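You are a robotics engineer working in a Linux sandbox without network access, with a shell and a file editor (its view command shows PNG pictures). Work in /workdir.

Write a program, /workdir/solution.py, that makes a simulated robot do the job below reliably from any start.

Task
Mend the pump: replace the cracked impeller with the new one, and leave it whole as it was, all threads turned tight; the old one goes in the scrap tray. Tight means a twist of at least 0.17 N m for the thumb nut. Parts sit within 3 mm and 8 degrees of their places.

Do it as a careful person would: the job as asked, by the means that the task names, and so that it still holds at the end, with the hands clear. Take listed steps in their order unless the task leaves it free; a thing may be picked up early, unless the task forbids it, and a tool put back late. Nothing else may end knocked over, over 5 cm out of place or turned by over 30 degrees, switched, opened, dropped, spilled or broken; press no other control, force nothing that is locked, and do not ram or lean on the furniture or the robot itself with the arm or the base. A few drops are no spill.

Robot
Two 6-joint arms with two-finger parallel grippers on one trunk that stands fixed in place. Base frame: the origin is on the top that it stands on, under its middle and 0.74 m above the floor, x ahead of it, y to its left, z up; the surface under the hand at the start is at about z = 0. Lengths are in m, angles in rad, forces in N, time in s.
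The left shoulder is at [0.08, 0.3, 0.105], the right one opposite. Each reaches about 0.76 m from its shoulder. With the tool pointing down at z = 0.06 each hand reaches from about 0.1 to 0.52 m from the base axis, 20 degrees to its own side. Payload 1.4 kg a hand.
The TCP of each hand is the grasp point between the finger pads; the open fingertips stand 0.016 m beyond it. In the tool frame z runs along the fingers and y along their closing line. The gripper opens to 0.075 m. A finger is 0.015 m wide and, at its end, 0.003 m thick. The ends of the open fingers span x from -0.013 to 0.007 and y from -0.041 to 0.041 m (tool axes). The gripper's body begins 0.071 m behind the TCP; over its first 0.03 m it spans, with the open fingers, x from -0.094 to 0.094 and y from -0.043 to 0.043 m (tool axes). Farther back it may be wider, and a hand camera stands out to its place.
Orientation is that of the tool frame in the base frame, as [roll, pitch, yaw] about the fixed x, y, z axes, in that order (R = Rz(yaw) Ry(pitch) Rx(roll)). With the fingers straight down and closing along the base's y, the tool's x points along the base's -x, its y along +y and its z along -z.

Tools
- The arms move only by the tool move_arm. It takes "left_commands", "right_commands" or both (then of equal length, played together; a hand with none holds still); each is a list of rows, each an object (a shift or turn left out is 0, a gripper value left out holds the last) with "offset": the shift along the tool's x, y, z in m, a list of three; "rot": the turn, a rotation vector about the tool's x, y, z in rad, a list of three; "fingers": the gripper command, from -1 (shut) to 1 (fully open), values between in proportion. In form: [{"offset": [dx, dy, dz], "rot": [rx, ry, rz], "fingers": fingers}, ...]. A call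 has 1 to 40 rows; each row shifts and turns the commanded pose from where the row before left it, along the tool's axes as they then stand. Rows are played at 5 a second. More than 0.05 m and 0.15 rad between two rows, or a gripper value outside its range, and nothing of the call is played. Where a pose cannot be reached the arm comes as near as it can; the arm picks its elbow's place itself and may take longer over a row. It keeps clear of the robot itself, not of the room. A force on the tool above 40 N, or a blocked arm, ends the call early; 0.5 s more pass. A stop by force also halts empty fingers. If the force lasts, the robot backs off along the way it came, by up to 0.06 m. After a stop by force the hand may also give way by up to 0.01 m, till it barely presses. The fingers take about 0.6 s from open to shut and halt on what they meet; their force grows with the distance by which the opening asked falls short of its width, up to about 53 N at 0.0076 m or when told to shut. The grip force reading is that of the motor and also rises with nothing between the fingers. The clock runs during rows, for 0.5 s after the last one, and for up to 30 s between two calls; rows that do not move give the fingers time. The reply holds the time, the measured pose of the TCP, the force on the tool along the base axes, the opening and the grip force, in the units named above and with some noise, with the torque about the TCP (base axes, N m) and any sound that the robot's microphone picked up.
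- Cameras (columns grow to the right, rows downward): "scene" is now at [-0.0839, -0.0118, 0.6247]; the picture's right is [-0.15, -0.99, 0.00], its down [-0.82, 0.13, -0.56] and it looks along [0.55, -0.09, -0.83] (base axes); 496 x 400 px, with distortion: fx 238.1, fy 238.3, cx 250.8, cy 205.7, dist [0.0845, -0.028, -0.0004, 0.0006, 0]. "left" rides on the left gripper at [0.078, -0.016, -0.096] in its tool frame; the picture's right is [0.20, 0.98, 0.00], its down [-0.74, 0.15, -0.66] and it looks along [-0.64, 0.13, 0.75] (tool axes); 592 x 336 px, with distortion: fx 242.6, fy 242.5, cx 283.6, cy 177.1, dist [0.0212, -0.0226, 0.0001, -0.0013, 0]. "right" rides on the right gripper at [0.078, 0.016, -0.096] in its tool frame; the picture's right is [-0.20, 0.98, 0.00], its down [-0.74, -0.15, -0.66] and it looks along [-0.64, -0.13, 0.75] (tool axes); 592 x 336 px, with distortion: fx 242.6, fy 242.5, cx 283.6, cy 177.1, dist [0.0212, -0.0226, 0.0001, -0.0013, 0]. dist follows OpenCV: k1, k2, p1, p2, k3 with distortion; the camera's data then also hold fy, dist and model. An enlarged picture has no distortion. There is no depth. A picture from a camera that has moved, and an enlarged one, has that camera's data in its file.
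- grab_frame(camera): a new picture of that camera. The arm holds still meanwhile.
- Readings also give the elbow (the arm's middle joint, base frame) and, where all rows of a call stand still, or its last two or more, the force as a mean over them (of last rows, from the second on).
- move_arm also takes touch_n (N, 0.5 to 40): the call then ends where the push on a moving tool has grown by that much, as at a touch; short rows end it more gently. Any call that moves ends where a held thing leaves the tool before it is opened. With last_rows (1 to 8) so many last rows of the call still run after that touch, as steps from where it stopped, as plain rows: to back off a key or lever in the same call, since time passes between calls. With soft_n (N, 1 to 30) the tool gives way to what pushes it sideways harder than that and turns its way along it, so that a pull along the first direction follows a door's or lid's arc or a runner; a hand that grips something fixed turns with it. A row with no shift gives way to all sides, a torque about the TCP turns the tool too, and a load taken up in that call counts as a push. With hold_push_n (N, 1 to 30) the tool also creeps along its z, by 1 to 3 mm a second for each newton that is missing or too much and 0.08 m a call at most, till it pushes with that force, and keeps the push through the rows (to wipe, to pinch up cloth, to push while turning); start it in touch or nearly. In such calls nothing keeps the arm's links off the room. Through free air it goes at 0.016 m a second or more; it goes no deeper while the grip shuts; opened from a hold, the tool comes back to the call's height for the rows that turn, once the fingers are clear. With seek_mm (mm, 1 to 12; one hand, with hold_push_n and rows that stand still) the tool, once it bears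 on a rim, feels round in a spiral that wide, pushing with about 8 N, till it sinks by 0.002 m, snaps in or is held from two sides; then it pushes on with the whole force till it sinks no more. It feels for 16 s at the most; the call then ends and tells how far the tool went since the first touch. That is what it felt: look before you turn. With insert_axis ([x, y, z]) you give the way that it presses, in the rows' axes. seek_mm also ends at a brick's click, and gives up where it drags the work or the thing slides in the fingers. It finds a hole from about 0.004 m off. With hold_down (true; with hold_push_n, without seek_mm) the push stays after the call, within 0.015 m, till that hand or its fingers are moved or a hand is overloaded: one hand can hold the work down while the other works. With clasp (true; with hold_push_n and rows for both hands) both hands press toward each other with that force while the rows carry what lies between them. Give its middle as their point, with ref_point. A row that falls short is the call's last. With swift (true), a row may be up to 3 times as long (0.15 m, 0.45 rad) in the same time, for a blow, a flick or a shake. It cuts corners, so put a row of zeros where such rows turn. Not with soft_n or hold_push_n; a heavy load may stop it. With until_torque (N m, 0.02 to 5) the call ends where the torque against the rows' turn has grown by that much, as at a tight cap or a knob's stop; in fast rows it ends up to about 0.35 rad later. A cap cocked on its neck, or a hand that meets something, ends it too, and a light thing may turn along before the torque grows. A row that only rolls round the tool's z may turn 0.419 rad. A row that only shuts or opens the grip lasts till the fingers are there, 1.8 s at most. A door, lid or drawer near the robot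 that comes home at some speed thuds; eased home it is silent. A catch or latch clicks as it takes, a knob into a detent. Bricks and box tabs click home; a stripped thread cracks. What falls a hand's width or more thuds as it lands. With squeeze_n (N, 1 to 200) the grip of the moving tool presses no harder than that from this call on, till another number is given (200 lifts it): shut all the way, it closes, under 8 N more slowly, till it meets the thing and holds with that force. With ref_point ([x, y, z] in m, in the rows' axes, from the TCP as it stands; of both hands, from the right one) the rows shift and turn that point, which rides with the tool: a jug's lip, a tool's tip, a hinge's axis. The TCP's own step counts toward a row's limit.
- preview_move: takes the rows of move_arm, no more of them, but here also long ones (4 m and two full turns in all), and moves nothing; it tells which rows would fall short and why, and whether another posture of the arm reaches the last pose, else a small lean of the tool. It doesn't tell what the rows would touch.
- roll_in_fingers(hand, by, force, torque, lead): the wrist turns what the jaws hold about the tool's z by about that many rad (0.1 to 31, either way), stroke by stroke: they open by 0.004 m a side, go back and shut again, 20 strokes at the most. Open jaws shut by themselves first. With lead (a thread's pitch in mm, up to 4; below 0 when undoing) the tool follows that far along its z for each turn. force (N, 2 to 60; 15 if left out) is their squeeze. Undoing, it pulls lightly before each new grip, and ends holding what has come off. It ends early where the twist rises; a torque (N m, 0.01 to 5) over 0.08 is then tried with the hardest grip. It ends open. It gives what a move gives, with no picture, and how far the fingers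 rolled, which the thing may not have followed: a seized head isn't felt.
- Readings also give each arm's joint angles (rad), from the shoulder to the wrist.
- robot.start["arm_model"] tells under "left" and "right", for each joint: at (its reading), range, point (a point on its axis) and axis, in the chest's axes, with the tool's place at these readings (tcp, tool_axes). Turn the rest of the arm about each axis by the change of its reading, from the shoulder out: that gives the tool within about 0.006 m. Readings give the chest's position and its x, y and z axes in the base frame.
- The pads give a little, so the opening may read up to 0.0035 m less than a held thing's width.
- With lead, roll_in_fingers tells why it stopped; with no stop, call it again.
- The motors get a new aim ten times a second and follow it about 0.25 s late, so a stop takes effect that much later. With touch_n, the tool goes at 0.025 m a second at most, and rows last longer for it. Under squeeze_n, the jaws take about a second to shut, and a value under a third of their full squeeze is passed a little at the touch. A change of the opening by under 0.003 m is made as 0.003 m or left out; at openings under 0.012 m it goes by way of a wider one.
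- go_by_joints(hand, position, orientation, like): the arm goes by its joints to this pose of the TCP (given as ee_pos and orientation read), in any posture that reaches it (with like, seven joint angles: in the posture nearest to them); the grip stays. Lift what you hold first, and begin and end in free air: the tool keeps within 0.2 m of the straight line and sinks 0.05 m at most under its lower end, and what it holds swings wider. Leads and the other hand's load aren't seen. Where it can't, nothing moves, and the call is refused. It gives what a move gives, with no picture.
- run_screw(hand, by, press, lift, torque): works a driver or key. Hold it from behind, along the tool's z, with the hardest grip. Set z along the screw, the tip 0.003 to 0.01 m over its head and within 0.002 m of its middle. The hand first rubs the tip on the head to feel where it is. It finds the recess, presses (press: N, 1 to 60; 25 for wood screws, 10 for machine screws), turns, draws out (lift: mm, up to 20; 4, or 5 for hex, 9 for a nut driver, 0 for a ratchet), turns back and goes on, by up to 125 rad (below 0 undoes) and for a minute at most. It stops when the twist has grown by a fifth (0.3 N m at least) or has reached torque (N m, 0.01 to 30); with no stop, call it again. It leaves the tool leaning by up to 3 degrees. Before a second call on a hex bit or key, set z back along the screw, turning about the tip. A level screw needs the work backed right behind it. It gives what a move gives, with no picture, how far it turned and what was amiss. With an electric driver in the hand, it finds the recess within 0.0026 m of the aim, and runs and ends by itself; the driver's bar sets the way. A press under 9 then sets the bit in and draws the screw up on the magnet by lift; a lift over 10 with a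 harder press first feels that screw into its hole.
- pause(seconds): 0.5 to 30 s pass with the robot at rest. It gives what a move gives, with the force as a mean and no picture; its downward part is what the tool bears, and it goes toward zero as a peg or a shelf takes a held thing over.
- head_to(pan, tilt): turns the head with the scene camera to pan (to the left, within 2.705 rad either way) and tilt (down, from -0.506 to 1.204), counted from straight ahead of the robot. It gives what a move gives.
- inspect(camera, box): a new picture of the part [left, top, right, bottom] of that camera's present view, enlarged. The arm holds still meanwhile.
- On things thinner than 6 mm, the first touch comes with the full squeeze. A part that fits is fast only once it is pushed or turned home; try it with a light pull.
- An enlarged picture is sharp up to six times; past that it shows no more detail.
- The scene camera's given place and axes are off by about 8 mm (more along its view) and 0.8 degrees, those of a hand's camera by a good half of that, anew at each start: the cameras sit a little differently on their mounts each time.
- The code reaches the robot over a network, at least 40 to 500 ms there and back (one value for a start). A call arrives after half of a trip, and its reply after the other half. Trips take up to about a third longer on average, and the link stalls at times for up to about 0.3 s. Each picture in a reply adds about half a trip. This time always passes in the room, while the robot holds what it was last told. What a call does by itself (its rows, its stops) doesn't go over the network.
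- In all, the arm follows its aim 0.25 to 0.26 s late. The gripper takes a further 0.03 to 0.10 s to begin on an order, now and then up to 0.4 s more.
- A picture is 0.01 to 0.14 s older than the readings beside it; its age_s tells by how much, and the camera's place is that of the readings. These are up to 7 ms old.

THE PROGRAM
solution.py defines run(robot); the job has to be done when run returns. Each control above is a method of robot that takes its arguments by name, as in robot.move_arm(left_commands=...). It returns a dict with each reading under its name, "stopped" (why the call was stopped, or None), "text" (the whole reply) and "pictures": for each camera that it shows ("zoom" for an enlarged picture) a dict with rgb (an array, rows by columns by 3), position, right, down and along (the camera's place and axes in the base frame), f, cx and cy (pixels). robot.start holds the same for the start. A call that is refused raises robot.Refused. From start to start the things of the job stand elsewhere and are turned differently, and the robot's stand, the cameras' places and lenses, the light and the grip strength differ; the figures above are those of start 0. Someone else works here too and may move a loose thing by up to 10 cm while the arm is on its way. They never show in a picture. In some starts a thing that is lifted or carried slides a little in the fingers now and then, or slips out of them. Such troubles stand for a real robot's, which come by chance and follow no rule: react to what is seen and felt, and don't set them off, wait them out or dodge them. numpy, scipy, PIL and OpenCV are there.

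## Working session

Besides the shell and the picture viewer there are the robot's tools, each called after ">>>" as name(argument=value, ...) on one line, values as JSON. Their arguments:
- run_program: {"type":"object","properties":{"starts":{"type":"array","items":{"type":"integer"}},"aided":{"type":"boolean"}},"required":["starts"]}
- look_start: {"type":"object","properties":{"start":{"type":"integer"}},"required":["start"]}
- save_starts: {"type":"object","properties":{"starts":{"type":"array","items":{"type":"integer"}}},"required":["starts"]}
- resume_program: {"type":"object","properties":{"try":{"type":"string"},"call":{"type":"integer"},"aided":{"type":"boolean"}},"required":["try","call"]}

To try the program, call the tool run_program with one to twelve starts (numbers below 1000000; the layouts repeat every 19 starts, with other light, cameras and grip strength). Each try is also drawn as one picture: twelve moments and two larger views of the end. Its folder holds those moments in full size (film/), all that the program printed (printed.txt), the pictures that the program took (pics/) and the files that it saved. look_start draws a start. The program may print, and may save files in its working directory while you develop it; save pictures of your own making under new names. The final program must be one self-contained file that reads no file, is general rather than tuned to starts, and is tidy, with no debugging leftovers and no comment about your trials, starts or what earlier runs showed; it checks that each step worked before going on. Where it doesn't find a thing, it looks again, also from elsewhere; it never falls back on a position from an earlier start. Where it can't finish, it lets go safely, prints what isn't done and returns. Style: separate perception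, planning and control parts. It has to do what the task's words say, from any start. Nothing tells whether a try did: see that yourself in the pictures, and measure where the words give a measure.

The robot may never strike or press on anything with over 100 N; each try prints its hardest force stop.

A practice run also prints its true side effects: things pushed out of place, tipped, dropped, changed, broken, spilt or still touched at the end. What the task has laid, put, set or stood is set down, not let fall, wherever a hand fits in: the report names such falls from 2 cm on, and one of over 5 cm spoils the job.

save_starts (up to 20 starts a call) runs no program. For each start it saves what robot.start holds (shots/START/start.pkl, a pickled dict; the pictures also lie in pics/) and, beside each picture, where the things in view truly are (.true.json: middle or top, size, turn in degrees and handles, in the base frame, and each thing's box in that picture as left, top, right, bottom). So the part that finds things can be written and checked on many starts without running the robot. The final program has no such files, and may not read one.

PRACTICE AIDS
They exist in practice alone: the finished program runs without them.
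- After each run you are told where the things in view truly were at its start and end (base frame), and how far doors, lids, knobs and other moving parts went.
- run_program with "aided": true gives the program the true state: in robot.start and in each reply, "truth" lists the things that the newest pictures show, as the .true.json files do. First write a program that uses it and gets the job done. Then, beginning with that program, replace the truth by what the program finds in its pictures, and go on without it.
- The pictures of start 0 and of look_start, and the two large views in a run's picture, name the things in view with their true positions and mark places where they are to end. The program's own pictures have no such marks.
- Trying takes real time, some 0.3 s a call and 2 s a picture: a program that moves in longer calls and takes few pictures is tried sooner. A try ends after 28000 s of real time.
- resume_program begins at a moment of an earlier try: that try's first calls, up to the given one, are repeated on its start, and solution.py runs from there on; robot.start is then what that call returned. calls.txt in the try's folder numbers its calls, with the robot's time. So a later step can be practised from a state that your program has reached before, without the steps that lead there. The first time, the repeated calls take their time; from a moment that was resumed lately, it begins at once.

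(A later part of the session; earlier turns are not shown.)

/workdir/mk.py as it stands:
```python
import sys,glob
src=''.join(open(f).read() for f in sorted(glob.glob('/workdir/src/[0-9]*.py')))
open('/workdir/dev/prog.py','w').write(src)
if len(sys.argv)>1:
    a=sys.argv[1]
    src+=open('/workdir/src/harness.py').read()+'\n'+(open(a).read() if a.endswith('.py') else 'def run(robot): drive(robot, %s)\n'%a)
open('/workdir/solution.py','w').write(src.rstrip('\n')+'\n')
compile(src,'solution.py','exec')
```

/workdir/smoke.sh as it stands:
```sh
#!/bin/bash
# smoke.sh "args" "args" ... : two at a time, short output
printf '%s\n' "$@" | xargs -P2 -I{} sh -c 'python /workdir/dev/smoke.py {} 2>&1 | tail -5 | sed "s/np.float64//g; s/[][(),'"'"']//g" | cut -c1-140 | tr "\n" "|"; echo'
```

```bash
cd /workdir && sed -i 's/^LAST={}/LAST={}; Cover.weight=0/' dev/smoke.py && ./smoke.sh 0 3 "7 drop=cover inplace=1" "12 drop=nut" "5 move=new miss=9" "9 drop=cracked"
```

```text
The pump is mended.|0 calls 358 16s clearance 0.0138 pick_up fetch screw_on lean 1.0 glide move hover mate|
The pump is mended.|3 calls 360 16s clearance 0.0145 mate install fit_new lean 1.1 glide move hover mate|
the thumb nut 1 slipped out of the fingers; trying again|The pump is mended.|12 calls 362 16s clearance 0.0145 mate install fit_new lean 1.6 glide move hover mate|
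the cover slipped out of the fingers; trying again|The pump is mended.|7 calls 359 20s clearance -0.0355 pick_up fetch install lean 1.2 glide move hover mate|
the new impeller is no longer where it stood; trying again|The pump is mended.|5 calls 387 19s clearance 0.0138 pick_up fetch screw_on lean 1.2 glide move hover mate|
the cracked impeller slipped out of the fingers; trying again|The pump is mended.|9 calls 368 19s clearance -0.0184 pick_up fetch scrap_old lean 1.2 glide move hover mate|
```

```bash
cd /workdir && python mk.py "last=14"
```

```text
(no output)
```

>>> run_program(starts=[1,4,7,11,16,18], aided=true)

```text
start 1: the program ran to its end; ended at 988 s after 581 calls; force stops 0; side effects: none; picture: runs/028_start1/film.png
truly, at the start (base frame, m): new impeller middle [0.302, 0.117, 0.019], turned -180.0 degrees; pump cover middle [0.28, -0.048, 0.085], turned -90.0 degrees; thumb nut middle [0.321, -0.048, 0.084], turned -90.0 degrees; thumb nut middle [0.259, -0.012, 0.084], turned -90.0 degrees; thumb nut middle [0.26, -0.084, 0.084], turned -90.0 degrees; scrap top [0.192, -0.225, 0.004], turned -115.0 degrees; scrap tray middle [0.192, -0.225, 0.014], turned -115.0 degrees; pump leaflet middle [0.554, -0.077, 0.133], turned -98.0 degrees
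truly, at the end (base frame, m): new impeller middle [0.28, -0.048, 0.07], turned -30.0 degrees; pump cover middle [0.28, -0.048, 0.085], turned -90.0 degrees; thumb nut middle [0.321, -0.048, 0.084], turned -125.0 degrees; thumb nut middle [0.26, -0.012, 0.084], turned 8.0 degrees; thumb nut middle [0.26, -0.084, 0.084], turned 8.0 degrees; cracked impeller middle [0.193, -0.224, 0.023], turned -45.0 degrees; scrap top [0.192, -0.225, 0.004], turned -115.0 degrees; scrap tray middle [0.192, -0.225, 0.014], turned -115.0 degrees; pump leaflet middle [0.554, -0.077, 0.133], turned -98.0 degrees

start 4: the program ran to its end; ended at 907 s after 547 calls; force stops 0; side effects: none; picture: runs/028_start4/film.png
truly, at the start (base frame, m): new impeller middle [0.166, 0.135, 0.019], turned 4.0 degrees; pump cover middle [0.28, 0.052, 0.085], turned -90.0 degrees; thumb nut middle [0.321, 0.052, 0.084], turned -90.0 degrees; thumb nut middle [0.259, 0.088, 0.084], turned -90.0 degrees; thumb nut middle [0.26, 0.016, 0.084], turned -90.0 degrees; scrap top [0.16, -0.083, 0.004], turned -127.0 degrees; pump leaflet middle [0.494, -0.005, 0.133], turned -78.0 degrees; scrap tray middle [0.16, -0.083, 0.014], turned -127.0 degrees
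truly, at the end (base frame, m): pump cover middle [0.28, 0.052, 0.085], turned -90.0 degrees; thumb nut middle [0.321, 0.052, 0.084], turned 10.0 degrees; thumb nut middle [0.26, 0.088, 0.084], turned -13.0 degrees; thumb nut middle [0.26, 0.016, 0.084], turned 11.0 degrees; cracked impeller middle [0.159, -0.082, 0.023], turned -118.0 degrees; scrap top [0.16, -0.083, 0.004], turned -127.0 degrees; pump leaflet middle [0.494, -0.006, 0.133], turned -78.0 degrees; scrap tray middle [0.16, -0.083, 0.014], turned -127.0 degrees
the cover is no longer where it stood; trying again

start 7: the program ran to its end; ended at 1001 s after 545 calls; force stops 0; side effects: none; picture: runs/028_start7/film.png
truly, at the start (base frame, m): new impeller middle [0.34, 0.152, 0.019], turned -116.0 degrees; pump cover middle [0.28, -0.048, 0.085], turned -90.0 degrees; thumb nut middle [0.321, -0.048, 0.084], turned -90.0 degrees; thumb nut middle [0.259, -0.012, 0.084], turned -90.0 degrees; thumb nut middle [0.26, -0.084, 0.084], turned -90.0 degrees; scrap top [0.28, -0.272, 0.004], turned -99.0 degrees; scrap tray middle [0.28, -0.272, 0.014], turned -99.0 degrees; pump leaflet middle [0.485, -0.172, 0.133], turned -100.0 degrees
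truly, at the end (base frame, m): new impeller middle [0.28, -0.048, 0.069], turned -28.0 degrees; pump cover middle [0.28, -0.048, 0.085], turned -90.0 degrees; thumb nut middle [0.321, -0.048, 0.084], turned 12.0 degrees; thumb nut middle [0.26, -0.012, 0.084], turned -4.0 degrees; thumb nut middle [0.26, -0.084, 0.084], turned -8.0 degrees; cracked impeller middle [0.279, -0.271, 0.023], turned -131.0 degrees; scrap top [0.28, -0.272, 0.004], turned -99.0 degrees; scrap tray middle [0.28, -0.272, 0.014], turned -99.0 degrees; pump leaflet middle [0.485, -0.172, 0.133], turned -100.0 degrees
the thumb nut 3 is no longer where it stood; trying again

start 11: the program ran to its end; ended at 865 s after 542 calls; force stops 0; side effects: none; picture: runs/028_start11/film.png
truly, at the start (base frame, m): new impeller middle [0.176, -0.084, 0.019], turned 94.0 degrees; pump cover middle [0.28, 0.002, 0.085], turned -90.0 degrees; thumb nut middle [0.321, 0.002, 0.084], turned -90.0 degrees; thumb nut middle [0.259, 0.038, 0.084], turned -90.0 degrees; thumb nut middle [0.26, -0.034, 0.084], turned -90.0 degrees; scrap top [0.265, -0.207, 0.004], turned -97.0 degrees; scrap tray middle [0.265, -0.207, 0.014], turned -97.0 degrees; pump leaflet middle [0.512, 0.056, 0.133], turned -70.0 degrees
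truly, at the end (base frame, m): pump cover middle [0.28, 0.003, 0.085], turned -90.0 degrees; thumb nut middle [0.321, 0.002, 0.084], turned 9.0 degrees; thumb nut middle [0.259, 0.038, 0.084], turned -2.0 degrees; thumb nut middle [0.26, -0.034, 0.084], turned 3.0 degrees; cracked impeller middle [0.266, -0.207, 0.023], turned -55.0 degrees; scrap top [0.265, -0.207, 0.004], turned -97.0 degrees; scrap tray middle [0.265, -0.207, 0.014], turned -97.0 degrees; pump leaflet middle [0.512, 0.056, 0.133], turned -70.0 degrees

start 16: the program ran to its end; ended at 852 s after 540 calls; force stops 0; side effects: none; picture: runs/028_start16/film.png
truly, at the start (base frame, m): new impeller middle [0.382, -0.011, 0.019], turned -169.0 degrees; pump cover middle [0.28, 0.052, 0.085], turned -90.0 degrees; thumb nut middle [0.321, 0.052, 0.084], turned -90.0 degrees; thumb nut middle [0.259, 0.088, 0.084], turned -90.0 degrees; thumb nut middle [0.26, 0.016, 0.084], turned -90.0 degrees; scrap top [0.222, -0.123, 0.004], turned -93.0 degrees; scrap tray middle [0.222, -0.123, 0.014], turned -93.0 degrees; pump leaflet middle [0.535, 0.036, 0.133], turned -89.0 degrees
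truly, at the end (base frame, m): new impeller middle [0.28, 0.052, 0.069], turned -90.0 degrees; pump cover middle [0.279, 0.052, 0.085], turned -90.0 degrees; thumb nut middle [0.321, 0.052, 0.084], turned 16.0 degrees; thumb nut middle [0.26, 0.088, 0.084], turned 6.0 degrees; thumb nut middle [0.26, 0.016, 0.084], turned 7.0 degrees; cracked impeller middle [0.222, -0.125, 0.023], turned 9.0 degrees; scrap top [0.222, -0.124, 0.004], turned -93.0 degrees; scrap tray middle [0.222, -0.124, 0.014], turned -93.0 degrees; pump leaflet middle [0.535, 0.036, 0.133], turned -89.0 degrees

start 18: the program ran to its end; ended at 1091 s after 684 calls; force stops 0; side effects: none; picture: runs/028_start18/film.png
truly, at the start (base frame, m): new impeller middle [0.206, 0.244, 0.019], turned -118.0 degrees; pump cover middle [0.33, 0.052, 0.085], turned -90.0 degrees; thumb nut middle [0.371, 0.052, 0.084], turned -90.0 degrees; thumb nut middle [0.309, 0.088, 0.084], turned -90.0 degrees; thumb nut middle [0.31, 0.016, 0.084], turned -90.0 degrees; scrap top [0.29, -0.127, 0.004], turned -117.0 degrees; pump leaflet middle [0.515, 0.11, 0.133], turned -88.0 degrees; scrap tray middle [0.29, -0.127, 0.014], turned -117.0 degrees
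truly, at the end (base frame, m): pump cover middle [0.33, 0.052, 0.085], turned -90.0 degrees; thumb nut middle [0.371, 0.052, 0.084], turned 5.0 degrees; thumb nut middle [0.31, 0.088, 0.084], turned 16.0 degrees; thumb nut middle [0.31, 0.016, 0.084], turned 6.0 degrees; cracked impeller middle [0.292, -0.127, 0.023], turned 0.0 degrees; scrap top [0.29, -0.128, 0.004], turned -117.0 degrees; pump leaflet middle [0.515, 0.11, 0.133], turned -88.0 degrees; scrap tray middle [0.29, -0.128, 0.014], turned -117.0 degrees
the new impeller would not go on; trying again
```

```bash
cd /workdir; ls; wc -l src/*.py; ls runs | tail -12
```

```text
build.py
dev
kin0.py
lg.sh
mk.py
mont.py
pics
runs
shots
smoke.sh
solution.py
src
start0
  111 src/1_geometry.py
  530 src/2_perception.py
  181 src/3_planning.py
  244 src/4_control.py
  668 src/5_job.py
   80 src/harness.py
 1814 total
024_start18
024_start4
025_start16
026_start16
027_start1
027_start7
028_start1
028_start11
028_start16
028_start18
028_start4
028_start7
```

```bash
cd /workdir; cat src/5_job.py
```

```text
# ======================================================================================
# The bench: what is where, and how to find out
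# ======================================================================================

class Bench:
    """The pump's pose defines the frame in which the arms, once calibrated on it, and all things stand."""

    def __init__(self, robot):
        self.head, self.arms = Head(robot), [Arm(robot, side) for side in ("left", "right")]
        self.nuts = [Nut(f"thumb nut {k + 1}", stud) for k, stud in enumerate(STUDS)]
        self.cover, self.tray = Cover("cover"), Tray("scrap tray")
        self.old, self.new = Impeller("cracked impeller"), NewImpeller("new impeller", fitted=False)
        self.parts = self.nuts + [self.cover, self.old, self.new]
        self.pump = self.leaflet = None

    def other(self, arm):
        return self.arms[arm is self.arms[0]]

    def in_pump(self, part, z):
        """A part's pose on its axis in the pump, turned as it was built in."""
        return self.pump @ placed(*part.axis[:2], z, VANE_ANGLE * isinstance(part, Impeller))

    def standing(self):
        """The parts whose places are known and which are not in a hand."""
        return [part for part in self.parts if part.pose is not None and all(arm.holds is not part for arm in self.arms)]

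    def pump_shape(self, leave_out=None):
        """The pump as it stands now; a part that is being worked on only hides what is behind it."""
        closed = self.cover.fitted or leave_out is self.cover
        shape = board_shape() if closed else board_shape() + flange_shape()
        for nut in self.nuts:
            if not nut.fitted and nut is not leave_out:
                shape += stud_shape(COVER_TOP if closed else FLANGE).mapped(shift=nut.axis)
        for part in self.parts:
            if part.fitted:
                seated = part.seated.mapped(shift=part.axis + (part.seat if part.pose is None else part.pose[2, 3]) * UP)
                if part is leave_out or isinstance(part, Impeller):
                    seated = Shape(posts=seated.posts)
                shape += seated.loosened() if part is self.cover else seated
        return shape

    def blocks(self, arm, leave_out=(), pump=True):
        """What an arm has to keep clear of."""
        found = [Block(self.leaflet @ pose(rotation=turn([0, LEAFLET_LEAN, 0])) @ pose((0.05, 0, 0.15)), (0.05, 0.21, 0.15)),
                 Block(self.other(arm).pose @ pose((0, 0, -0.13)), (0.1, 0.055, 0.15)), Block.standing(np.eye(4), 1.0, radius=0.05)]
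        found += [Block.standing(placed(*each.chain.foot[:2]), 0.15, radius=0.07) for each in self.arms]
        if self.tray.pose is not None and self.tray not in leave_out:
            found.append(Block.standing(self.tray.pose, TRAY_TOP, TRAY_HALF))
        if pump:
            found += [Block.standing(self.pump, BOARD_TOP + 0.002, BOARD_HALF), Block.standing(self.pump, 0.062, (0.014, 0.087)),
                      Block.standing(self.pump, COVER_TOP, radius=0.05)]
            found += [Block.standing(self.pump @ pose(stud), STUD_TIP, radius=0.005) for stud in STUDS]
        for part in self.standing():
            if part not in leave_out and (pump or not part.fitted):
                found += [Block.standing(levelled(part.pose), top, radius=radius) for radius, _, top in part.tiers]
        return found

    def ground(self, spots):
        """Points of the table, lifted onto the tray's floor, the pump's board or the pump where they lie under these."""
        local = apply(inverse(self.pump), spots)[..., :2]
        heights = BOARD_TOP * np.all(np.abs(local) < BOARD_HALF, axis=-1)
        heights[np.linalg.norm(local, axis=-1) < 0.05] = COVER_TOP if self.cover.fitted else FLANGE
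        if self.tray.pose is not None:
            heights[self.tray.contains(spots)] = TRAY_FLOOR
        return spots + heights[..., None] * UP

    def old_in_tray(self):
        return self.tray.contains(ring(0.02, 0, 8) + self.old.pose[:3, 3]).all() and self.old.pose[2, 3] < TRAY_FLOOR + 0.008

    # ---- looking from the head

    def find_pump(self):
        """Finds the leaflet, whose drawings would mislead, and then the pump; levels the head's camera on it."""
        stray = (0.03, 0.03, 0.015, 0.014, 0.014)
        for view in self.head.glances():
            guess, = sweep_grid(view, leaflet_shape(), grid(TABLE, 0.012), np.radians(np.arange(-60, 61, 4)), 1)
            leaflet = locate(view, leaflet_shape(), guess, 0.015, spread=(0.02, 0.02, 0.008, 0.014, 0.014, 0.1)).pose
            for guess in blobs(view.covering([apply(leaflet, LEAFLET)]), YELLOW, grid(TABLE, 0.00625), COVER_TOP, 3):
                zoom = self.head.look(apply(guess, drum(0.12, 0, 0.06)))
                cover = locate(zoom, cover_shape(), raised(guess, FLANGE), 0.04, 0.01, spread=stray + (1e-3,))
                fit = locate(zoom, self.pump_shape(), raised(cover.pose, -FLANGE), 0.003, yaws=np.radians(np.arange(0, 360, 5)), spread=stray + (30,))
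                if fit.support > 0.4:
                    self.pump = self.head.level(fit.pose)
                    view.pose = view.pose @ self.head.mount
                    self.leaflet = locate(view, leaflet_shape(), placed(*leaflet[:2, 3], 0, heading(leaflet[:3, 0])), 0.03,
                                          spread=(0.03, 0.03, 0.002, 0.004, 0.004, 0.1)).pose
                    return
        raise Trouble("the pump cannot be found")

    # ---- looking from either camera

    def spot(self, camera, thing, area):
        """Looks for a thing in an area, past all that is known to be something else; tells whether it is found."""
        afar = camera is self.head
        known = [apply(self.leaflet, LEAFLET)] + [apply(self.pump, drum(0.05, SEAT, FLANGE))] * afar
        for part in self.standing():
            if part is not thing:
                known += [solid for solid in part.solids(part.pose) if np.ptp(solid[:, 2]) > 0.0045 or afar]

        def look(points):
            view = camera.look(points).covering(known)
            return view if afar else camera.past_load(view)
        ground = np.array if thing is self.tray else self.ground
        for guess in thing.candidates(look(grid(area, 0.02)), area, ground):
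            fit = thing.measure(look(thing.bounds(guess, 0.035)), guess, 0.02, (0.03, 0.0005, 0.004) if afar else (0.03, 0.008, 0.06), True)
            if fit.support > 0.5 and fit.count > 30 and fit.pose[2, 3] > ground(fit.pose[None, :3, 3] * (1, 1, 0))[0, 2] - 0.004:
                thing.pose = fit.pose
                return True
        return False

    # ---- looking from a hand

    def sight_pump(self, arm, leave_out=None, span=0.006):
        """Calibrates an arm on the pump where it stands; gives the picture with its camera put right."""
        for span in (span, 0.02, 0.04):
            rings = [ring(0.061 + span, 0.06), ring(0.046 + span, 0.1)] + [ring(0.1, BOARD_TOP)] * (self.cover in (arm.holds, leave_out))
            view = arm.look(apply(self.pump, np.vstack(rings)))
            fit = locate(arm.past_load(view), self.pump_shape(leave_out), self.pump, span, 0.6 * span * (span > 0.01),
                         spread=arm.uncertainty(self.pump, span))
            if fit.support > 0.45 and fit.count > 40:
                arm.correct(self.pump @ inverse(fit.pose) @ arm.pose)
                view.pose = arm.pose @ arm.mount
                return view
        raise Trouble("the pump was not recognised from the hand")

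    def gauge(self, arm, part, span=0.004):
        """Measures how high a part stands on its axis in the pump; tells whether it is on that axis."""
        guess = pose(self.in_pump(part, part.pose[2, 3])[:3, 3], levelled(part.pose)[:3, :3])
        fit = locate(self.sight_pump(arm, part), part.seated, guess, span,
                     spread=(0.0003, 0.0003, 1.5 * span, 0.005, 0.005, 0.1 if isinstance(part, Impeller) else 1e-3))
        if fit.support < 0.35 or apart(fit.pose, guess) > 0.003 or fit.pose[2, 3] < part.seat - 0.003:
            return False
        part.pose = pose(self.in_pump(part, fit.pose[2, 3])[:3, 3], levelled(fit.pose)[:3, :3])
        return True

    def regard(self, arm, thing, span, any_turn=False):
        """Measures a standing thing from close by; tells whether it is still about where it was."""
        view = arm.past_load(arm.look(thing.bounds(thing.pose, span + 0.008)))
        fit = thing.measure(view, thing.pose, span, (0.02, 0.003, 0.01), any_turn)
        if fit.support > 0.45:
            thing.pose = fit.pose
        return fit.support > 0.45

    def regard_grip(self, arm, view=None):
        """Measures how the held part sits in the fingers."""
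        part = arm.holds
        guess = arm.pose @ part.grip
        squash = (part.grip[1, :3], min((arm.opening + 0.0011) / part.width, 1)) if part.soft else None
        view = view or arm.look(part.bounds(guess, 0.015))
        for span, tilt in ((0.003, 0.03), (0.012, 0.15)):
            fit = part.measure(view, guess, span, (span, span, tilt), squash=squash)
            if fit.support > 0.55:
                part.grip = inverse(arm.pose) @ fit.pose
                return


# ======================================================================================
# Handling: moving about, searching, picking, placing and mating
# ======================================================================================

VIEWING_HEIGHT = 0.135


def around(spot, reach=0.14):
    return spot[:2] - reach, spot[:2] + reach


class Handling(Bench):
    def __init__(self, robot):
        super().__init__(robot)
        self.sighted, self.away = [], []

    # ---- moving about

    def load_points(self, arm):
        points = hand_points(arm.opening)
        return np.vstack([points, arm.holds.bounds(arm.holds.grip)]) if arm.holds else points

    def travel(self, arm, goal, opening=None, leave_out=()):
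        """Takes an arm to a tool pose over everything in between; the other arm makes way first."""
        self.go_home(self.other(arm))
        self.away = [arm]
        points = self.load_points(arm) if opening is None else np.vstack([hand_points(arm.opening), hand_points(opening)])
        arm.resync()
        if not arm.glide(*route(arm.chain, arm.q, goal, points, self.blocks(arm, leave_out)), opening=opening):
            raise Trouble(f"the {arm.side} arm is blocked")

    def go_home(self, arm):
        if arm in self.away:
            self.travel(arm, arm.home)
            self.away = []

    def clear_hands(self):
        for arm in self.arms:
            self.go_home(arm)

    def reach_cost(self, arm, position):
        return best_grasp(arm.chain, position, 0.01, hand_points(0.04), self.blocks(arm, pump=False)[:1])[1]

    def arm_for(self, *positions):
        return min(self.arms, key=lambda arm: sum(self.reach_cost(arm, position) + np.linalg.norm(position - arm.chain.foot)
                                                  for position in positions))

    def meet_pump(self, arm):
        """An arm's first look at the pump, from a safe distance."""
        if arm in self.sighted:
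            return
        if not arm.find_camera():
            raise Trouble(f"the fingers were not recognised in the {arm.side} camera")
        centre = self.pump[:3, 3]
        spot = centre + 0.04 * unit((arm.chain.foot - centre) * (1, 1, 0)) + 0.145 * UP
        self.travel(arm, best_grasp(arm.chain, spot, 0, hand_points(WIDEST), self.blocks(arm))[0])
        self.sight_pump(arm, span=0.035)
        self.sight_pump(arm)
        self.sighted.append(arm)

    # ---- searching

    def lookouts(self, near, arm):
        """Brings the cameras to one view after another, nearest first; yields each with the area it shows."""
        if arm:
            yield arm, around(near)
        self.clear_hands()
        yield self.head, around(near) if arm else TABLE
        places = sorted(grid(((0.17, -0.3), (0.45, 0.31)), 0.12).reshape(-1, 3), key=lambda place: np.linalg.norm(place - near))
        for place in places[:9]:
            arm = self.arm_for(place + VIEWING_HEIGHT * UP)
            self.meet_pump(arm)
            tool, cost = best_grasp(arm.chain, place + VIEWING_HEIGHT * UP, 0, self.load_points(arm), self.blocks(arm))
            if cost < 20:
                self.travel(arm, tool)
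                yield arm, around(place)
        self.clear_hands()
        for _ in self.head.glances():
            for place in places[::3]:
                yield self.head, around(place)

    def search(self, thing, arm=None):
        """Finds a thing whose place is not known; arm is the one that has just missed it."""
        last = self.pump if thing.pose is None else thing.pose
        if isinstance(thing, Part) and arm:
            thing.fitted = False
            if apart(last, self.in_pump(thing, 0)) < 0.03:
                thing.pose = pose(np.r_[last[:2, 3], (thing.seat + thing.entry) / 2], last[:3, :3])
                with contextlib.suppress(Trouble):
                    if self.gauge(arm, thing, 0.014):
                        thing.fitted = thing.pose[2, 3] < thing.entry - 0.003
                        return
        thing.pose = None
        if not any(self.spot(camera, thing, area) for camera, area in self.lookouts(last[:3, 3], arm)):
            raise Trouble(f"the {thing.name} cannot be found")
        if thing.marks:
            thing.pose = thing.pose @ placed(0, 0, 0, thing.period * round(gap(thing.pose, last)[5] / thing.period))

    # ---- picking and placing

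    def close_on(self, arm, part, squeeze=None):
        """Shuts the fingers on a part; tells whether they met it."""
        arm.shut(squeeze or part.squeeze)
        if not part.least_width < arm.opening < part.width + 0.003:
            return False
        if part.period is None:
            part.pose = placed(*part.pose[:3, 3], tool_yaw(arm.pose))
        arm.holds, part.grip = part, inverse(arm.pose) @ part.pose
        part.grip[1, 3] = 0
        return True

    def grip(self, arm, part, goal, opening):
        """Lowers the open fingers round a part that stands under them and shuts them; else backs off."""
        above = raised(goal, part.headroom + 0.004)
        if np.linalg.norm(gap(arm.pose, above)[:3]) > 0.004:
            arm.move(above, opening=opening)
        arm.settle(arm.chain, above, (0.0018, 0.0018, 0.005, 0.02, 0.02, 0.05), tries=4)
        arm.move(goal, 0.006)
        arm.settle(arm.chain, goal, (0.0025, 0.0025, 0.002, 0.02, 0.02, 0.05), tries=3)
        if abs(arm.pose[2, 3] - goal[2, 3]) < 0.004 and self.close_on(arm, part):
            return True
        self.release(arm, part, opening)
        return False

    def release(self, arm, part, opening=None):
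        """Opens the fingers round a part and rises from it."""
        arm.let_go(opening or part.open_width)
        arm.move(raised(arm.pose, part.headroom + 0.012), 0.012)

    def take_from_pump(self, arm, part, roll, opening):
        """Grips a part that sits in the pump."""
< truncated lines 290-354 >
...lease(arm, part)
        if not self.regard(arm, part, 0.008):
            raise Lost(part, arm, "does not stand where it was put")

    def put_aside(self, arm, part):
        """Leaves a part that has come off the pump standing on the table."""
        if not arm.holds and part.pose[2, 3] > 0.008:
            self.fetch(arm, part)
        if arm.holds:
            self.set_down(arm, self.resting_place(part, [arm]))

    def free_hands(self):
        """Lets go of whatever is held, where it is safe to, and rises clear."""
        for arm in self.away:
            if arm.holds and not arm.holds.fitted:
                self.put_aside(arm, arm.holds)
            else:
                arm.let_go(max(arm.opening, NUT_OPENING))
                arm.move(raised(arm.pose, 0.025), 0.012)

    # ---- mating

    def hover(self, arm, aim):
        """Holds the part where a dip of the shoulder will bring it to the aim, as the camera confirms."""
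        part = arm.holds
        tolerance = np.array([0.0008, 0.0008, 0.002, 0.02, 0.02, part.turn_play])
        for looks in range(5):
            self.regard_grip(arm, self.sight_pump(arm))
            chain = arm.chain.carrying(part.grip)
            q = chain.solve(aim, arm.q)
            q[SHOULDER] += 0.0055 / chain.pose_and_jacobian(q)[1][2, SHOULDER]
            miss = gap(chain.pose(arm.q), chain.pose(q))
            if looks == 4 or max(np.hypot(*miss[:2]) / tolerance[0], *np.abs(miss / tolerance)) < 1.4:
                return chain
            if np.linalg.norm(miss[:3]) > 0.005 or abs(miss[5]) > 0.05 + part.turn_play:
                arm.move(chain.pose(q) @ inverse(part.grip), 0.005)
            arm.settle(chain, chain.pose(q), tolerance, tries=5)

    def press_home(self, arm):
        """Pushes the held part straight down as far as it goes."""
        part = arm.holds
        chain = arm.chain.carrying(part.grip)
        now = levelled(chain.pose(arm.q))
        arm.slide(chain, raised(now, part.seat - 0.012 - now[2, 3]), part.push)

    def mate(self, arm, contact):
        """Brings the held part to the pose where it meets the pump, feels for the fit and pushes it on."""
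        part = arm.holds
        self.travel(arm, raised(contact, 0.012) @ inverse(part.grip) @ pose((-0.03 * (part is self.cover), 0, 0)))
        for _ in range(4):
            chain = self.hover(arm, contact)
            arm.dip(chain, chain.pose(arm.q)[2, 3] - part.entry + 0.005, force=1.5)
            arm.shut(FIRM)
            if chain.pose(arm.q)[2, 3] > part.entry - 0.003:
                arm.seek(max(part.push / 2, 3))
            self.press_home(arm)
            if chain.pose(arm.q)[2, 3] > part.entry - 0.008:
                self.regard_grip(arm, self.sight_pump(arm))
            now = levelled(arm.pose @ part.grip)
            if now[2, 3] < part.entry - 0.003 and apart(now, contact) < 0.004:
                part.fitted, part.pose = True, pose(self.in_pump(part, now[2, 3])[:3, 3], now[:3, :3])
                return
            arm.slide(chain, raised(now, part.entry + 0.007 - now[2, 3]), part.push + 4)
            arm.shut(part.squeeze)
        raise Trouble(f"the {part.name} would not go on")


# ======================================================================================
# The job
# ======================================================================================

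LEAD = 0.001 / (2 * np.pi)  # of the studs' thread, per radian
THREAD_START = 0.082        # height of a nut's foot where its thread takes
TIGHT, TWIST = 0.17, 0.29   # N m: the twist that is asked for, and the twist aimed at
NUT_OPENING = 0.034


class Job(Handling):
    """Each step starts from what is known at the time, so that it can be taken up again after a mishap."""

    def __init__(self, robot):
        super().__init__(robot)
        self.worker, self.drag = None, []

    def survey(self):
        self.find_pump()
        for part in self.nuts + [self.cover, self.old]:
            part.pose = self.in_pump(part, part.seat)
        self.worker = min(self.arms, key=lambda arm: np.linalg.norm(arm.chain.foot - self.pump[:3, 3]))
        self.search(self.tray)
        self.search(self.new)

    # ---- the thumb nuts

    def nut_rolls(self, arm, nut):
        position = self.in_pump(nut, COVER_TOP + 0.003 + nut.hold_at)[:3, 3]
        low, high = stroke_range(arm.chain, position, 0.012, hand_points(NUT_OPENING), self.blocks(arm, pump=False))
        if high - low < 0.5:
            raise Trouble(f"there is no room to turn the {nut.name}")
        return low, high

    def wind(self, arm, nut, roll, push=0.0):
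        """Turns a gripped nut until the tool has this roll, following its thread."""
        start = arm.chain.roll_of(arm.pose)
        centre = np.r_[nut.pose[:2, 3], arm.pose[2, 3]]
        poses = arm.chain.sweep(arm.chain.tool_at(centre, start),
                                arm.chain.tool_at(centre + ((roll - start) * LEAD - push) * UP, roll), turn_pace=0.38)
        arm.play(arm.led(arm.chain.follow(poses, arm.q)), rest=0)
        angle = wrap(arm.chain.roll_of(arm.pose) - roll) + roll - start
        nut.pose = raised(nut.pose, angle * LEAD)
        return angle

    def regrip(self, arm, nut, roll, trim, look, squeeze=FIRM):
        """Opens the fingers, swings them back round a nut and shuts them; trim learns what the swing misses by."""
        arm.holds = None
        goal = arm.chain.tool_at(nut.grasp_point(), roll)
        start = arm.chain.tool_at(nut.grasp_point(), arm.chain.roll_of(arm.pose))
        poses = arm.chain.sweep(start, pose(trim) @ goal, turn_pace=0.38)
        arm.play([arm.q, NUT_OPENING] + arm.led(arm.chain.follow(poses, arm.q)), rest=0)
        trim[:] = np.clip(trim + 0.5 * gap(arm.pose, goal)[:3], -0.003, 0.003)
        for _ in range(2):
            if look:
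                self.gauge(arm, nut)
            arm.settle(arm.chain, arm.chain.tool_at(nut.grasp_point(), roll), (0.0025, 0.0025, 0.0025, 0.025, 0.025, 0.1), tries=3)
            if self.close_on(arm, nut, squeeze):
                return
            arm.let_go(NUT_OPENING)
            look = True
        raise Lost(nut, arm, "could not be gripped")

    def lifts_off(self, arm, roll):
        """Pulls lightly on a gripped nut; tells whether it has left its stud."""
        height = arm.pose[2, 3]
        upright = arm.chain.tool_at(arm.pose[:3, 3], roll)
        arm.move(raised(upright, 0.007))
        if arm.pose[2, 3] > height + 0.0015:
            arm.slide(arm.chain, raised(upright, 0.011), most_force=7)
            if arm.pose[2, 3] > height + 0.007:
                return True
            arm.move(upright)
        return False

    def unscrew(self, nut):
        arm = self.worker
        if nut.fitted:
            low, high = self.nut_rolls(arm, nut)
            self.take_from_pump(arm, nut, low, NUT_OPENING)
            trim, turned = np.zeros(3), 0.0
            for strokes in itertools.count():
                turned += self.wind(arm, nut, high)
                if nut.pose[2, 3] > THREAD_START - 0.0003 and self.lifts_off(arm, high):
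                    break
                if turned > 12 * 2 * np.pi or strokes > 80:
                    raise Trouble(f"the {nut.name} does not come off")
                self.regrip(arm, nut, low, trim, look=strokes % 4 == 0)
            nut.fitted = False
        self.put_aside(arm, nut)

    def screw_on(self, nut):
        arm = self.worker
        low, high = self.nut_rolls(arm, nut)
        if nut.fitted:
            self.take_from_pump(arm, nut, high, NUT_OPENING)
        else:
            self.fetch(arm, nut)
            contact = self.in_pump(nut, nut.entry)[:3, 3]
            self.mate(arm, placed(*contact, tool_yaw(arm.chain.tool_at(contact, min(high, MOST_ROLL - 0.25)))))
        trim = np.zeros(3)
        for strokes in range(int(14 * 2 * np.pi / (high - low))):
            left, starting = (nut.pose[2, 3] - nut.seat) / LEAD, nut.pose[2, 3] > THREAD_START - 0.001
            self.wind(arm, nut, np.clip(high - left, low, high), push=0.002 * starting)
            if left < high - low:
                return self.release(arm, nut, NUT_OPENING)
            self.drag.append(arm.twist)
            self.regrip(arm, nut, high, trim, starting or strokes % 3 == 0 or left < 2 * (high - low), SLIPPING)
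        raise Trouble(f"the {nut.name} does not run down its stud")

    def turn_tight(self, arm, nut, high, low, twists):
        """Turns a nut on in small steps; tells whether the twist, less the arm's own drag, got well above tight."""
        drag = np.clip(np.median(self.drag), 0.04, 0.12)
        centre, roll = np.r_[nut.pose[:2, 3], arm.pose[2, 3]], high
        while roll > low:
            roll -= 0.06 if max(twists[-3:]) > 0.08 else 0.18
            arm.play(arm.led([arm.chain.solve(arm.chain.tool_at(centre, roll), arm.q)]), rest=2)
            twists.append(arm.twist - drag)
            slipping = sum(twist > 1.2 * TIGHT for twist in twists) >= 10
            if min(twists[-1], twists[-2] + 0.07) >= TWIST or slipping:
                return True
        return False

    def tighten(self, nut):
        arm = self.worker
        low, high = self.nut_rolls(arm, nut)
        self.take_from_pump(arm, nut, high, NUT_OPENING)
        twists = [0.0]
        for _ in range(6):
            if self.turn_tight(arm, nut, high, low, twists):
                self.release(arm, nut, NUT_OPENING)
                if not self.gauge(arm, nut) or nut.pose[2, 3] > nut.seat + 0.0025:
                    raise Trouble(f"the {nut.name} is not seen down on the cover")
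                return
            self.regrip(arm, nut, high, np.zeros(3), look=True)
        raise Trouble(f"the {nut.name} does not get tight")

    # ---- the cover and the impellers

    def take_by_the_middle(self, arm, part):
        above = self.in_pump(part, part.entry + part.hold_at)[:3, 3]
        tool, _ = best_grasp(arm.chain, above, 0.016, hand_points(part.open_width), self.blocks(arm, pump=False))
        self.take_from_pump(arm, part, arm.chain.roll_of(tool), part.open_width)

    def draw_out(self, arm, part, most_force):
        self.take_by_the_middle(arm, part)
        chain = arm.chain.carrying(part.grip)
        arm.slide(chain, raised(part.pose, part.entry + 0.006 - part.pose[2, 3]), most_force)
        if chain.pose(arm.q)[2, 3] < part.entry:
            raise Trouble(f"the {part.name} is stuck")
        part.fitted = False

    def take_off_cover(self):
        if self.cover.fitted:
            self.draw_out(self.worker, self.cover, 20)
        self.put_aside(self.worker, self.cover)

    def scrap_old(self):
        if self.old_in_tray():
            return
        arm = self.arm_for(self.old.grasp_point() + 0.03 * UP, self.tray.pose[:3, 3] + 0.06 * UP)
        if self.old.fitted:
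            self.draw_out(arm, self.old, 33)
        else:
            self.fetch(arm, self.old)
        for _ in range(3):
            self.carry_over(arm, self.tray.pose[:3, 3], TRAY_TOP + 0.018)
            if self.regard(arm, self.tray, 0.02):
                break
            self.search(self.tray, arm)
        self.set_down(arm, self.tray.pose[:3, 3] * (1, 1, 0) + TRAY_FLOOR * UP, [self.tray])
        if not self.regard(arm, self.tray, 0.01):
            raise Lost(self.tray, arm, "is no longer where it stood")
        if not self.old_in_tray():
            raise Trouble(f"the {self.old.name} is not in the tray")

    def best_entry(self, arm, part, grip):
        """The cost of the best pose in which a part with this grip can meet the pump, and that pose."""
        points, blocks, choices = hand_points(part.open_width), self.blocks(arm, pump=False), []
        for yaw in np.arange(0, 2 * np.pi - 0.01, part.period):
            contact = self.in_pump(part, part.entry) @ placed(0, 0, 0, yaw)
            tool = raised(contact, 0.005) @ inverse(grip)
            strain = 100 * max(abs(arm.chain.roll_of(tool)) - MOST_ROLL + 0.15, 0) + 3 * (part is self.cover and yaw > 0)
            choices.append((strain + (grasp_cost(arm.chain, tool, 0.01, points, blocks) if strain < 20 else 1e3), contact))
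        return min(choices, key=lambda choice: choice[0])

    def install(self, arm, part):
        """Fits a part and sees that it is home."""
        if part.fitted:
            self.take_by_the_middle(arm, part)
            arm.shut(FIRM)
            self.press_home(arm)
            part.pose = levelled(arm.pose @ part.grip)
        else:
            self.fetch(arm, part, lambda T: self.best_entry(arm, part, inverse(T) @ levelled(part.pose))[0])
            self.mate(arm, self.best_entry(arm, part, part.grip)[1])
        self.release(arm, part)
        if not self.gauge(arm, part, 0.006):
            raise Lost(part, arm, "is not seen in its place")
        if part.pose[2, 3] > part.seat + 0.002:
            raise Trouble(f"the {part.name} is not home")
        part.pose[2, 3] = part.seat

    def fit_new(self):
        self.install(self.arm_for(self.new.grasp_point() + 0.02 * UP, self.pump[:3, 3] + 0.12 * UP), self.new)

    # ---- the whole

    def steps(self):
        return ([("find the pump and the parts", self.survey)]
                + [(f"take off {nut.name}", self.unscrew, nut) for nut in self.nuts]
                + [("take off the cover", self.take_off_cover), ("put the cracked impeller in the tray", self.scrap_old),
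                   ("fit the new impeller", self.fit_new), ("put the cover on", lambda: self.install(self.worker, self.cover))]
                + [(f"screw on {nut.name}", self.screw_on, nut) for nut in self.nuts]
                + [(f"tighten {nut.name}", self.tighten, nut) for nut in self.nuts[::-1]]
                + [("clear the hands", self.clear_hands)])

    def carry_out(self, step, *args):
        """Does a step; after a mishap it frees the hands, finds what is lost and takes the step up again."""
        lost = None
        for tries in itertools.count(1):
            try:
                if tries > 1:
                    self.free_hands()
                if lost:
                    self.search(lost.thing, lost.arm)
                    lost = None
                return step(*args)
            except Trouble as trouble:
                if tries == 5 or lost and not isinstance(trouble, Lost):
                    raise
                print(f"{trouble}; trying again")
                lost = trouble if isinstance(trouble, Lost) else None


def run(robot):
    job = Job(robot)
    steps = job.steps()
    for k, (name, step, *args) in enumerate(steps):
        try:
            job.carry_out(step, *args)
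        except (Trouble, robot.Refused) as trouble:
            print(f"Stopped, because {trouble}. Not done: {'; '.join(name for name, *_ in steps[k:])}.")
            with contextlib.suppress(Trouble, robot.Refused):
                job.free_hands()
                job.clear_hands()
            return
    print("The pump is mended.")
```

```bash
cd /workdir; sed -n 286,358p src/5_job.py
```

```text
        arm.move(raised(arm.pose, part.headroom + 0.012), 0.012)

    def take_from_pump(self, arm, part, roll, opening):
        """Grips a part that sits in the pump."""
        self.meet_pump(arm)
        goal = arm.chain.tool_at(part.grasp_point(), roll)
        self.travel(arm, raised(goal, part.headroom + 0.01), opening)
        for _ in range(3):
            self.sight_pump(arm)
            if self.grip(arm, part, goal, opening):
                return
        raise Lost(part, arm, "could not be gripped")

    def pick_up(self, arm, part, extra=lambda T: 0.0):
        """Grips a part that stands loose and lifts it a little; extra is a further cost of each grasp."""
        self.meet_pump(arm)
        points, blocks = hand_points(part.open_width), self.blocks(arm, [part])
        for _ in range(3):
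            for height, span in ((0.04, 0.02), (part.headroom + 0.008, 0.005)):
                goal, _ = best_grasp(arm.chain, part.grasp_point(), 0.04, points, blocks, extra)
                self.travel(arm, raised(goal, height), part.open_width, [part] * (span < 0.01))
                if not self.regard(arm, part, span, any_turn=span > 0.01):
                    raise Lost(part, arm, "is no longer where it stood")
            if self.grip(arm, part, pointing_down(part.grasp_point(), tool_yaw(goal)), part.open_width):
                arm.move(raised(arm.pose, 0.015))
                return
        raise Trouble(f"the {part.name} could not be picked up")

    def fetch(self, arm, part, extra=lambda T: 0.0):
        """Picks a part up; where it stands out of this arm's reach, the other arm brings it nearer."""
        helper = self.other(arm)
        if self.reach_cost(arm, part.grasp_point()) > self.reach_cost(helper, part.grasp_point()) + 5:
            self.pick_up(helper, part)
            self.set_down(helper, self.resting_place(part, self.arms))
        self.pick_up(arm, part, extra)

    def resting_place(self, part, arms):
        """A free place on the table, near the pump and in easy reach of these arms."""
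        spots = grid(((0.15, -0.33), (0.45, 0.34)), 0.015).reshape(-1, 3)
        blocks = self.blocks(arms[0], [part])
        room = np.min([block.distance(spots + 0.002 * UP) for block in blocks], axis=0) - part.radius
        offset = spots - self.pump[:3, 3]
        costs = np.linalg.norm(offset, axis=1) + 0.3 * offset[:, 0].clip(0) + 2 * (0.045 - room).clip(0) + 20 * (0.02 - room).clip(0)
        for arm in arms:
            reach = np.linalg.norm((spots - arm.chain.foot)[:, :2], axis=1)
            costs += 3 * (0.2 - reach).clip(0) + 3 * (reach - 0.38).clip(0)

        def full_cost(k):
            return costs[k] + 0.05 * sum(best_grasp(arm.chain, spots[k] + part.hold_at * UP, 0.04, hand_points(part.open_width),
                                                    self.blocks(arm, [part]))[1] for arm in arms)
        return spots[min(np.argsort(costs)[:12], key=full_cost)]

    def carry_over(self, arm, spot, height, leave_out=()):
        """Brings the held part to a height above a spot; gives the pose in which it would stand there."""
        part = arm.holds
        tool, _ = best_grasp(arm.chain, spot + part.hold_at * UP, 0.04, hand_points(part.open_width), self.blocks(arm, leave_out))
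        goal = pose(spot, levelled(tool @ part.grip)[:3, :3])
        self.travel(arm, raised(goal, height) @ inverse(part.grip), leave_out=leave_out)
        return goal

    def set_down(self, arm, spot, leave_out=()):
        """Stands the held part on a spot, feeling for the surface, and sees that it stays there."""
        part = arm.holds
        goal = self.carry_over(arm, spot, 0.02, leave_out)
        self.regard_grip(arm)
        arm.move(raised(goal, 0.004) @ inverse(part.grip), 0.006)
        arm.slide(arm.chain.carrying(part.grip), raised(goal, -0.012), most_force=4)
        part.pose = levelled(arm.pose @ part.grip)
        self.release(arm, part)
        if not self.regard(arm, part, 0.008):
            raise Lost(part, arm, "does not stand where it was put")

    def put_aside(self, arm, part):
```

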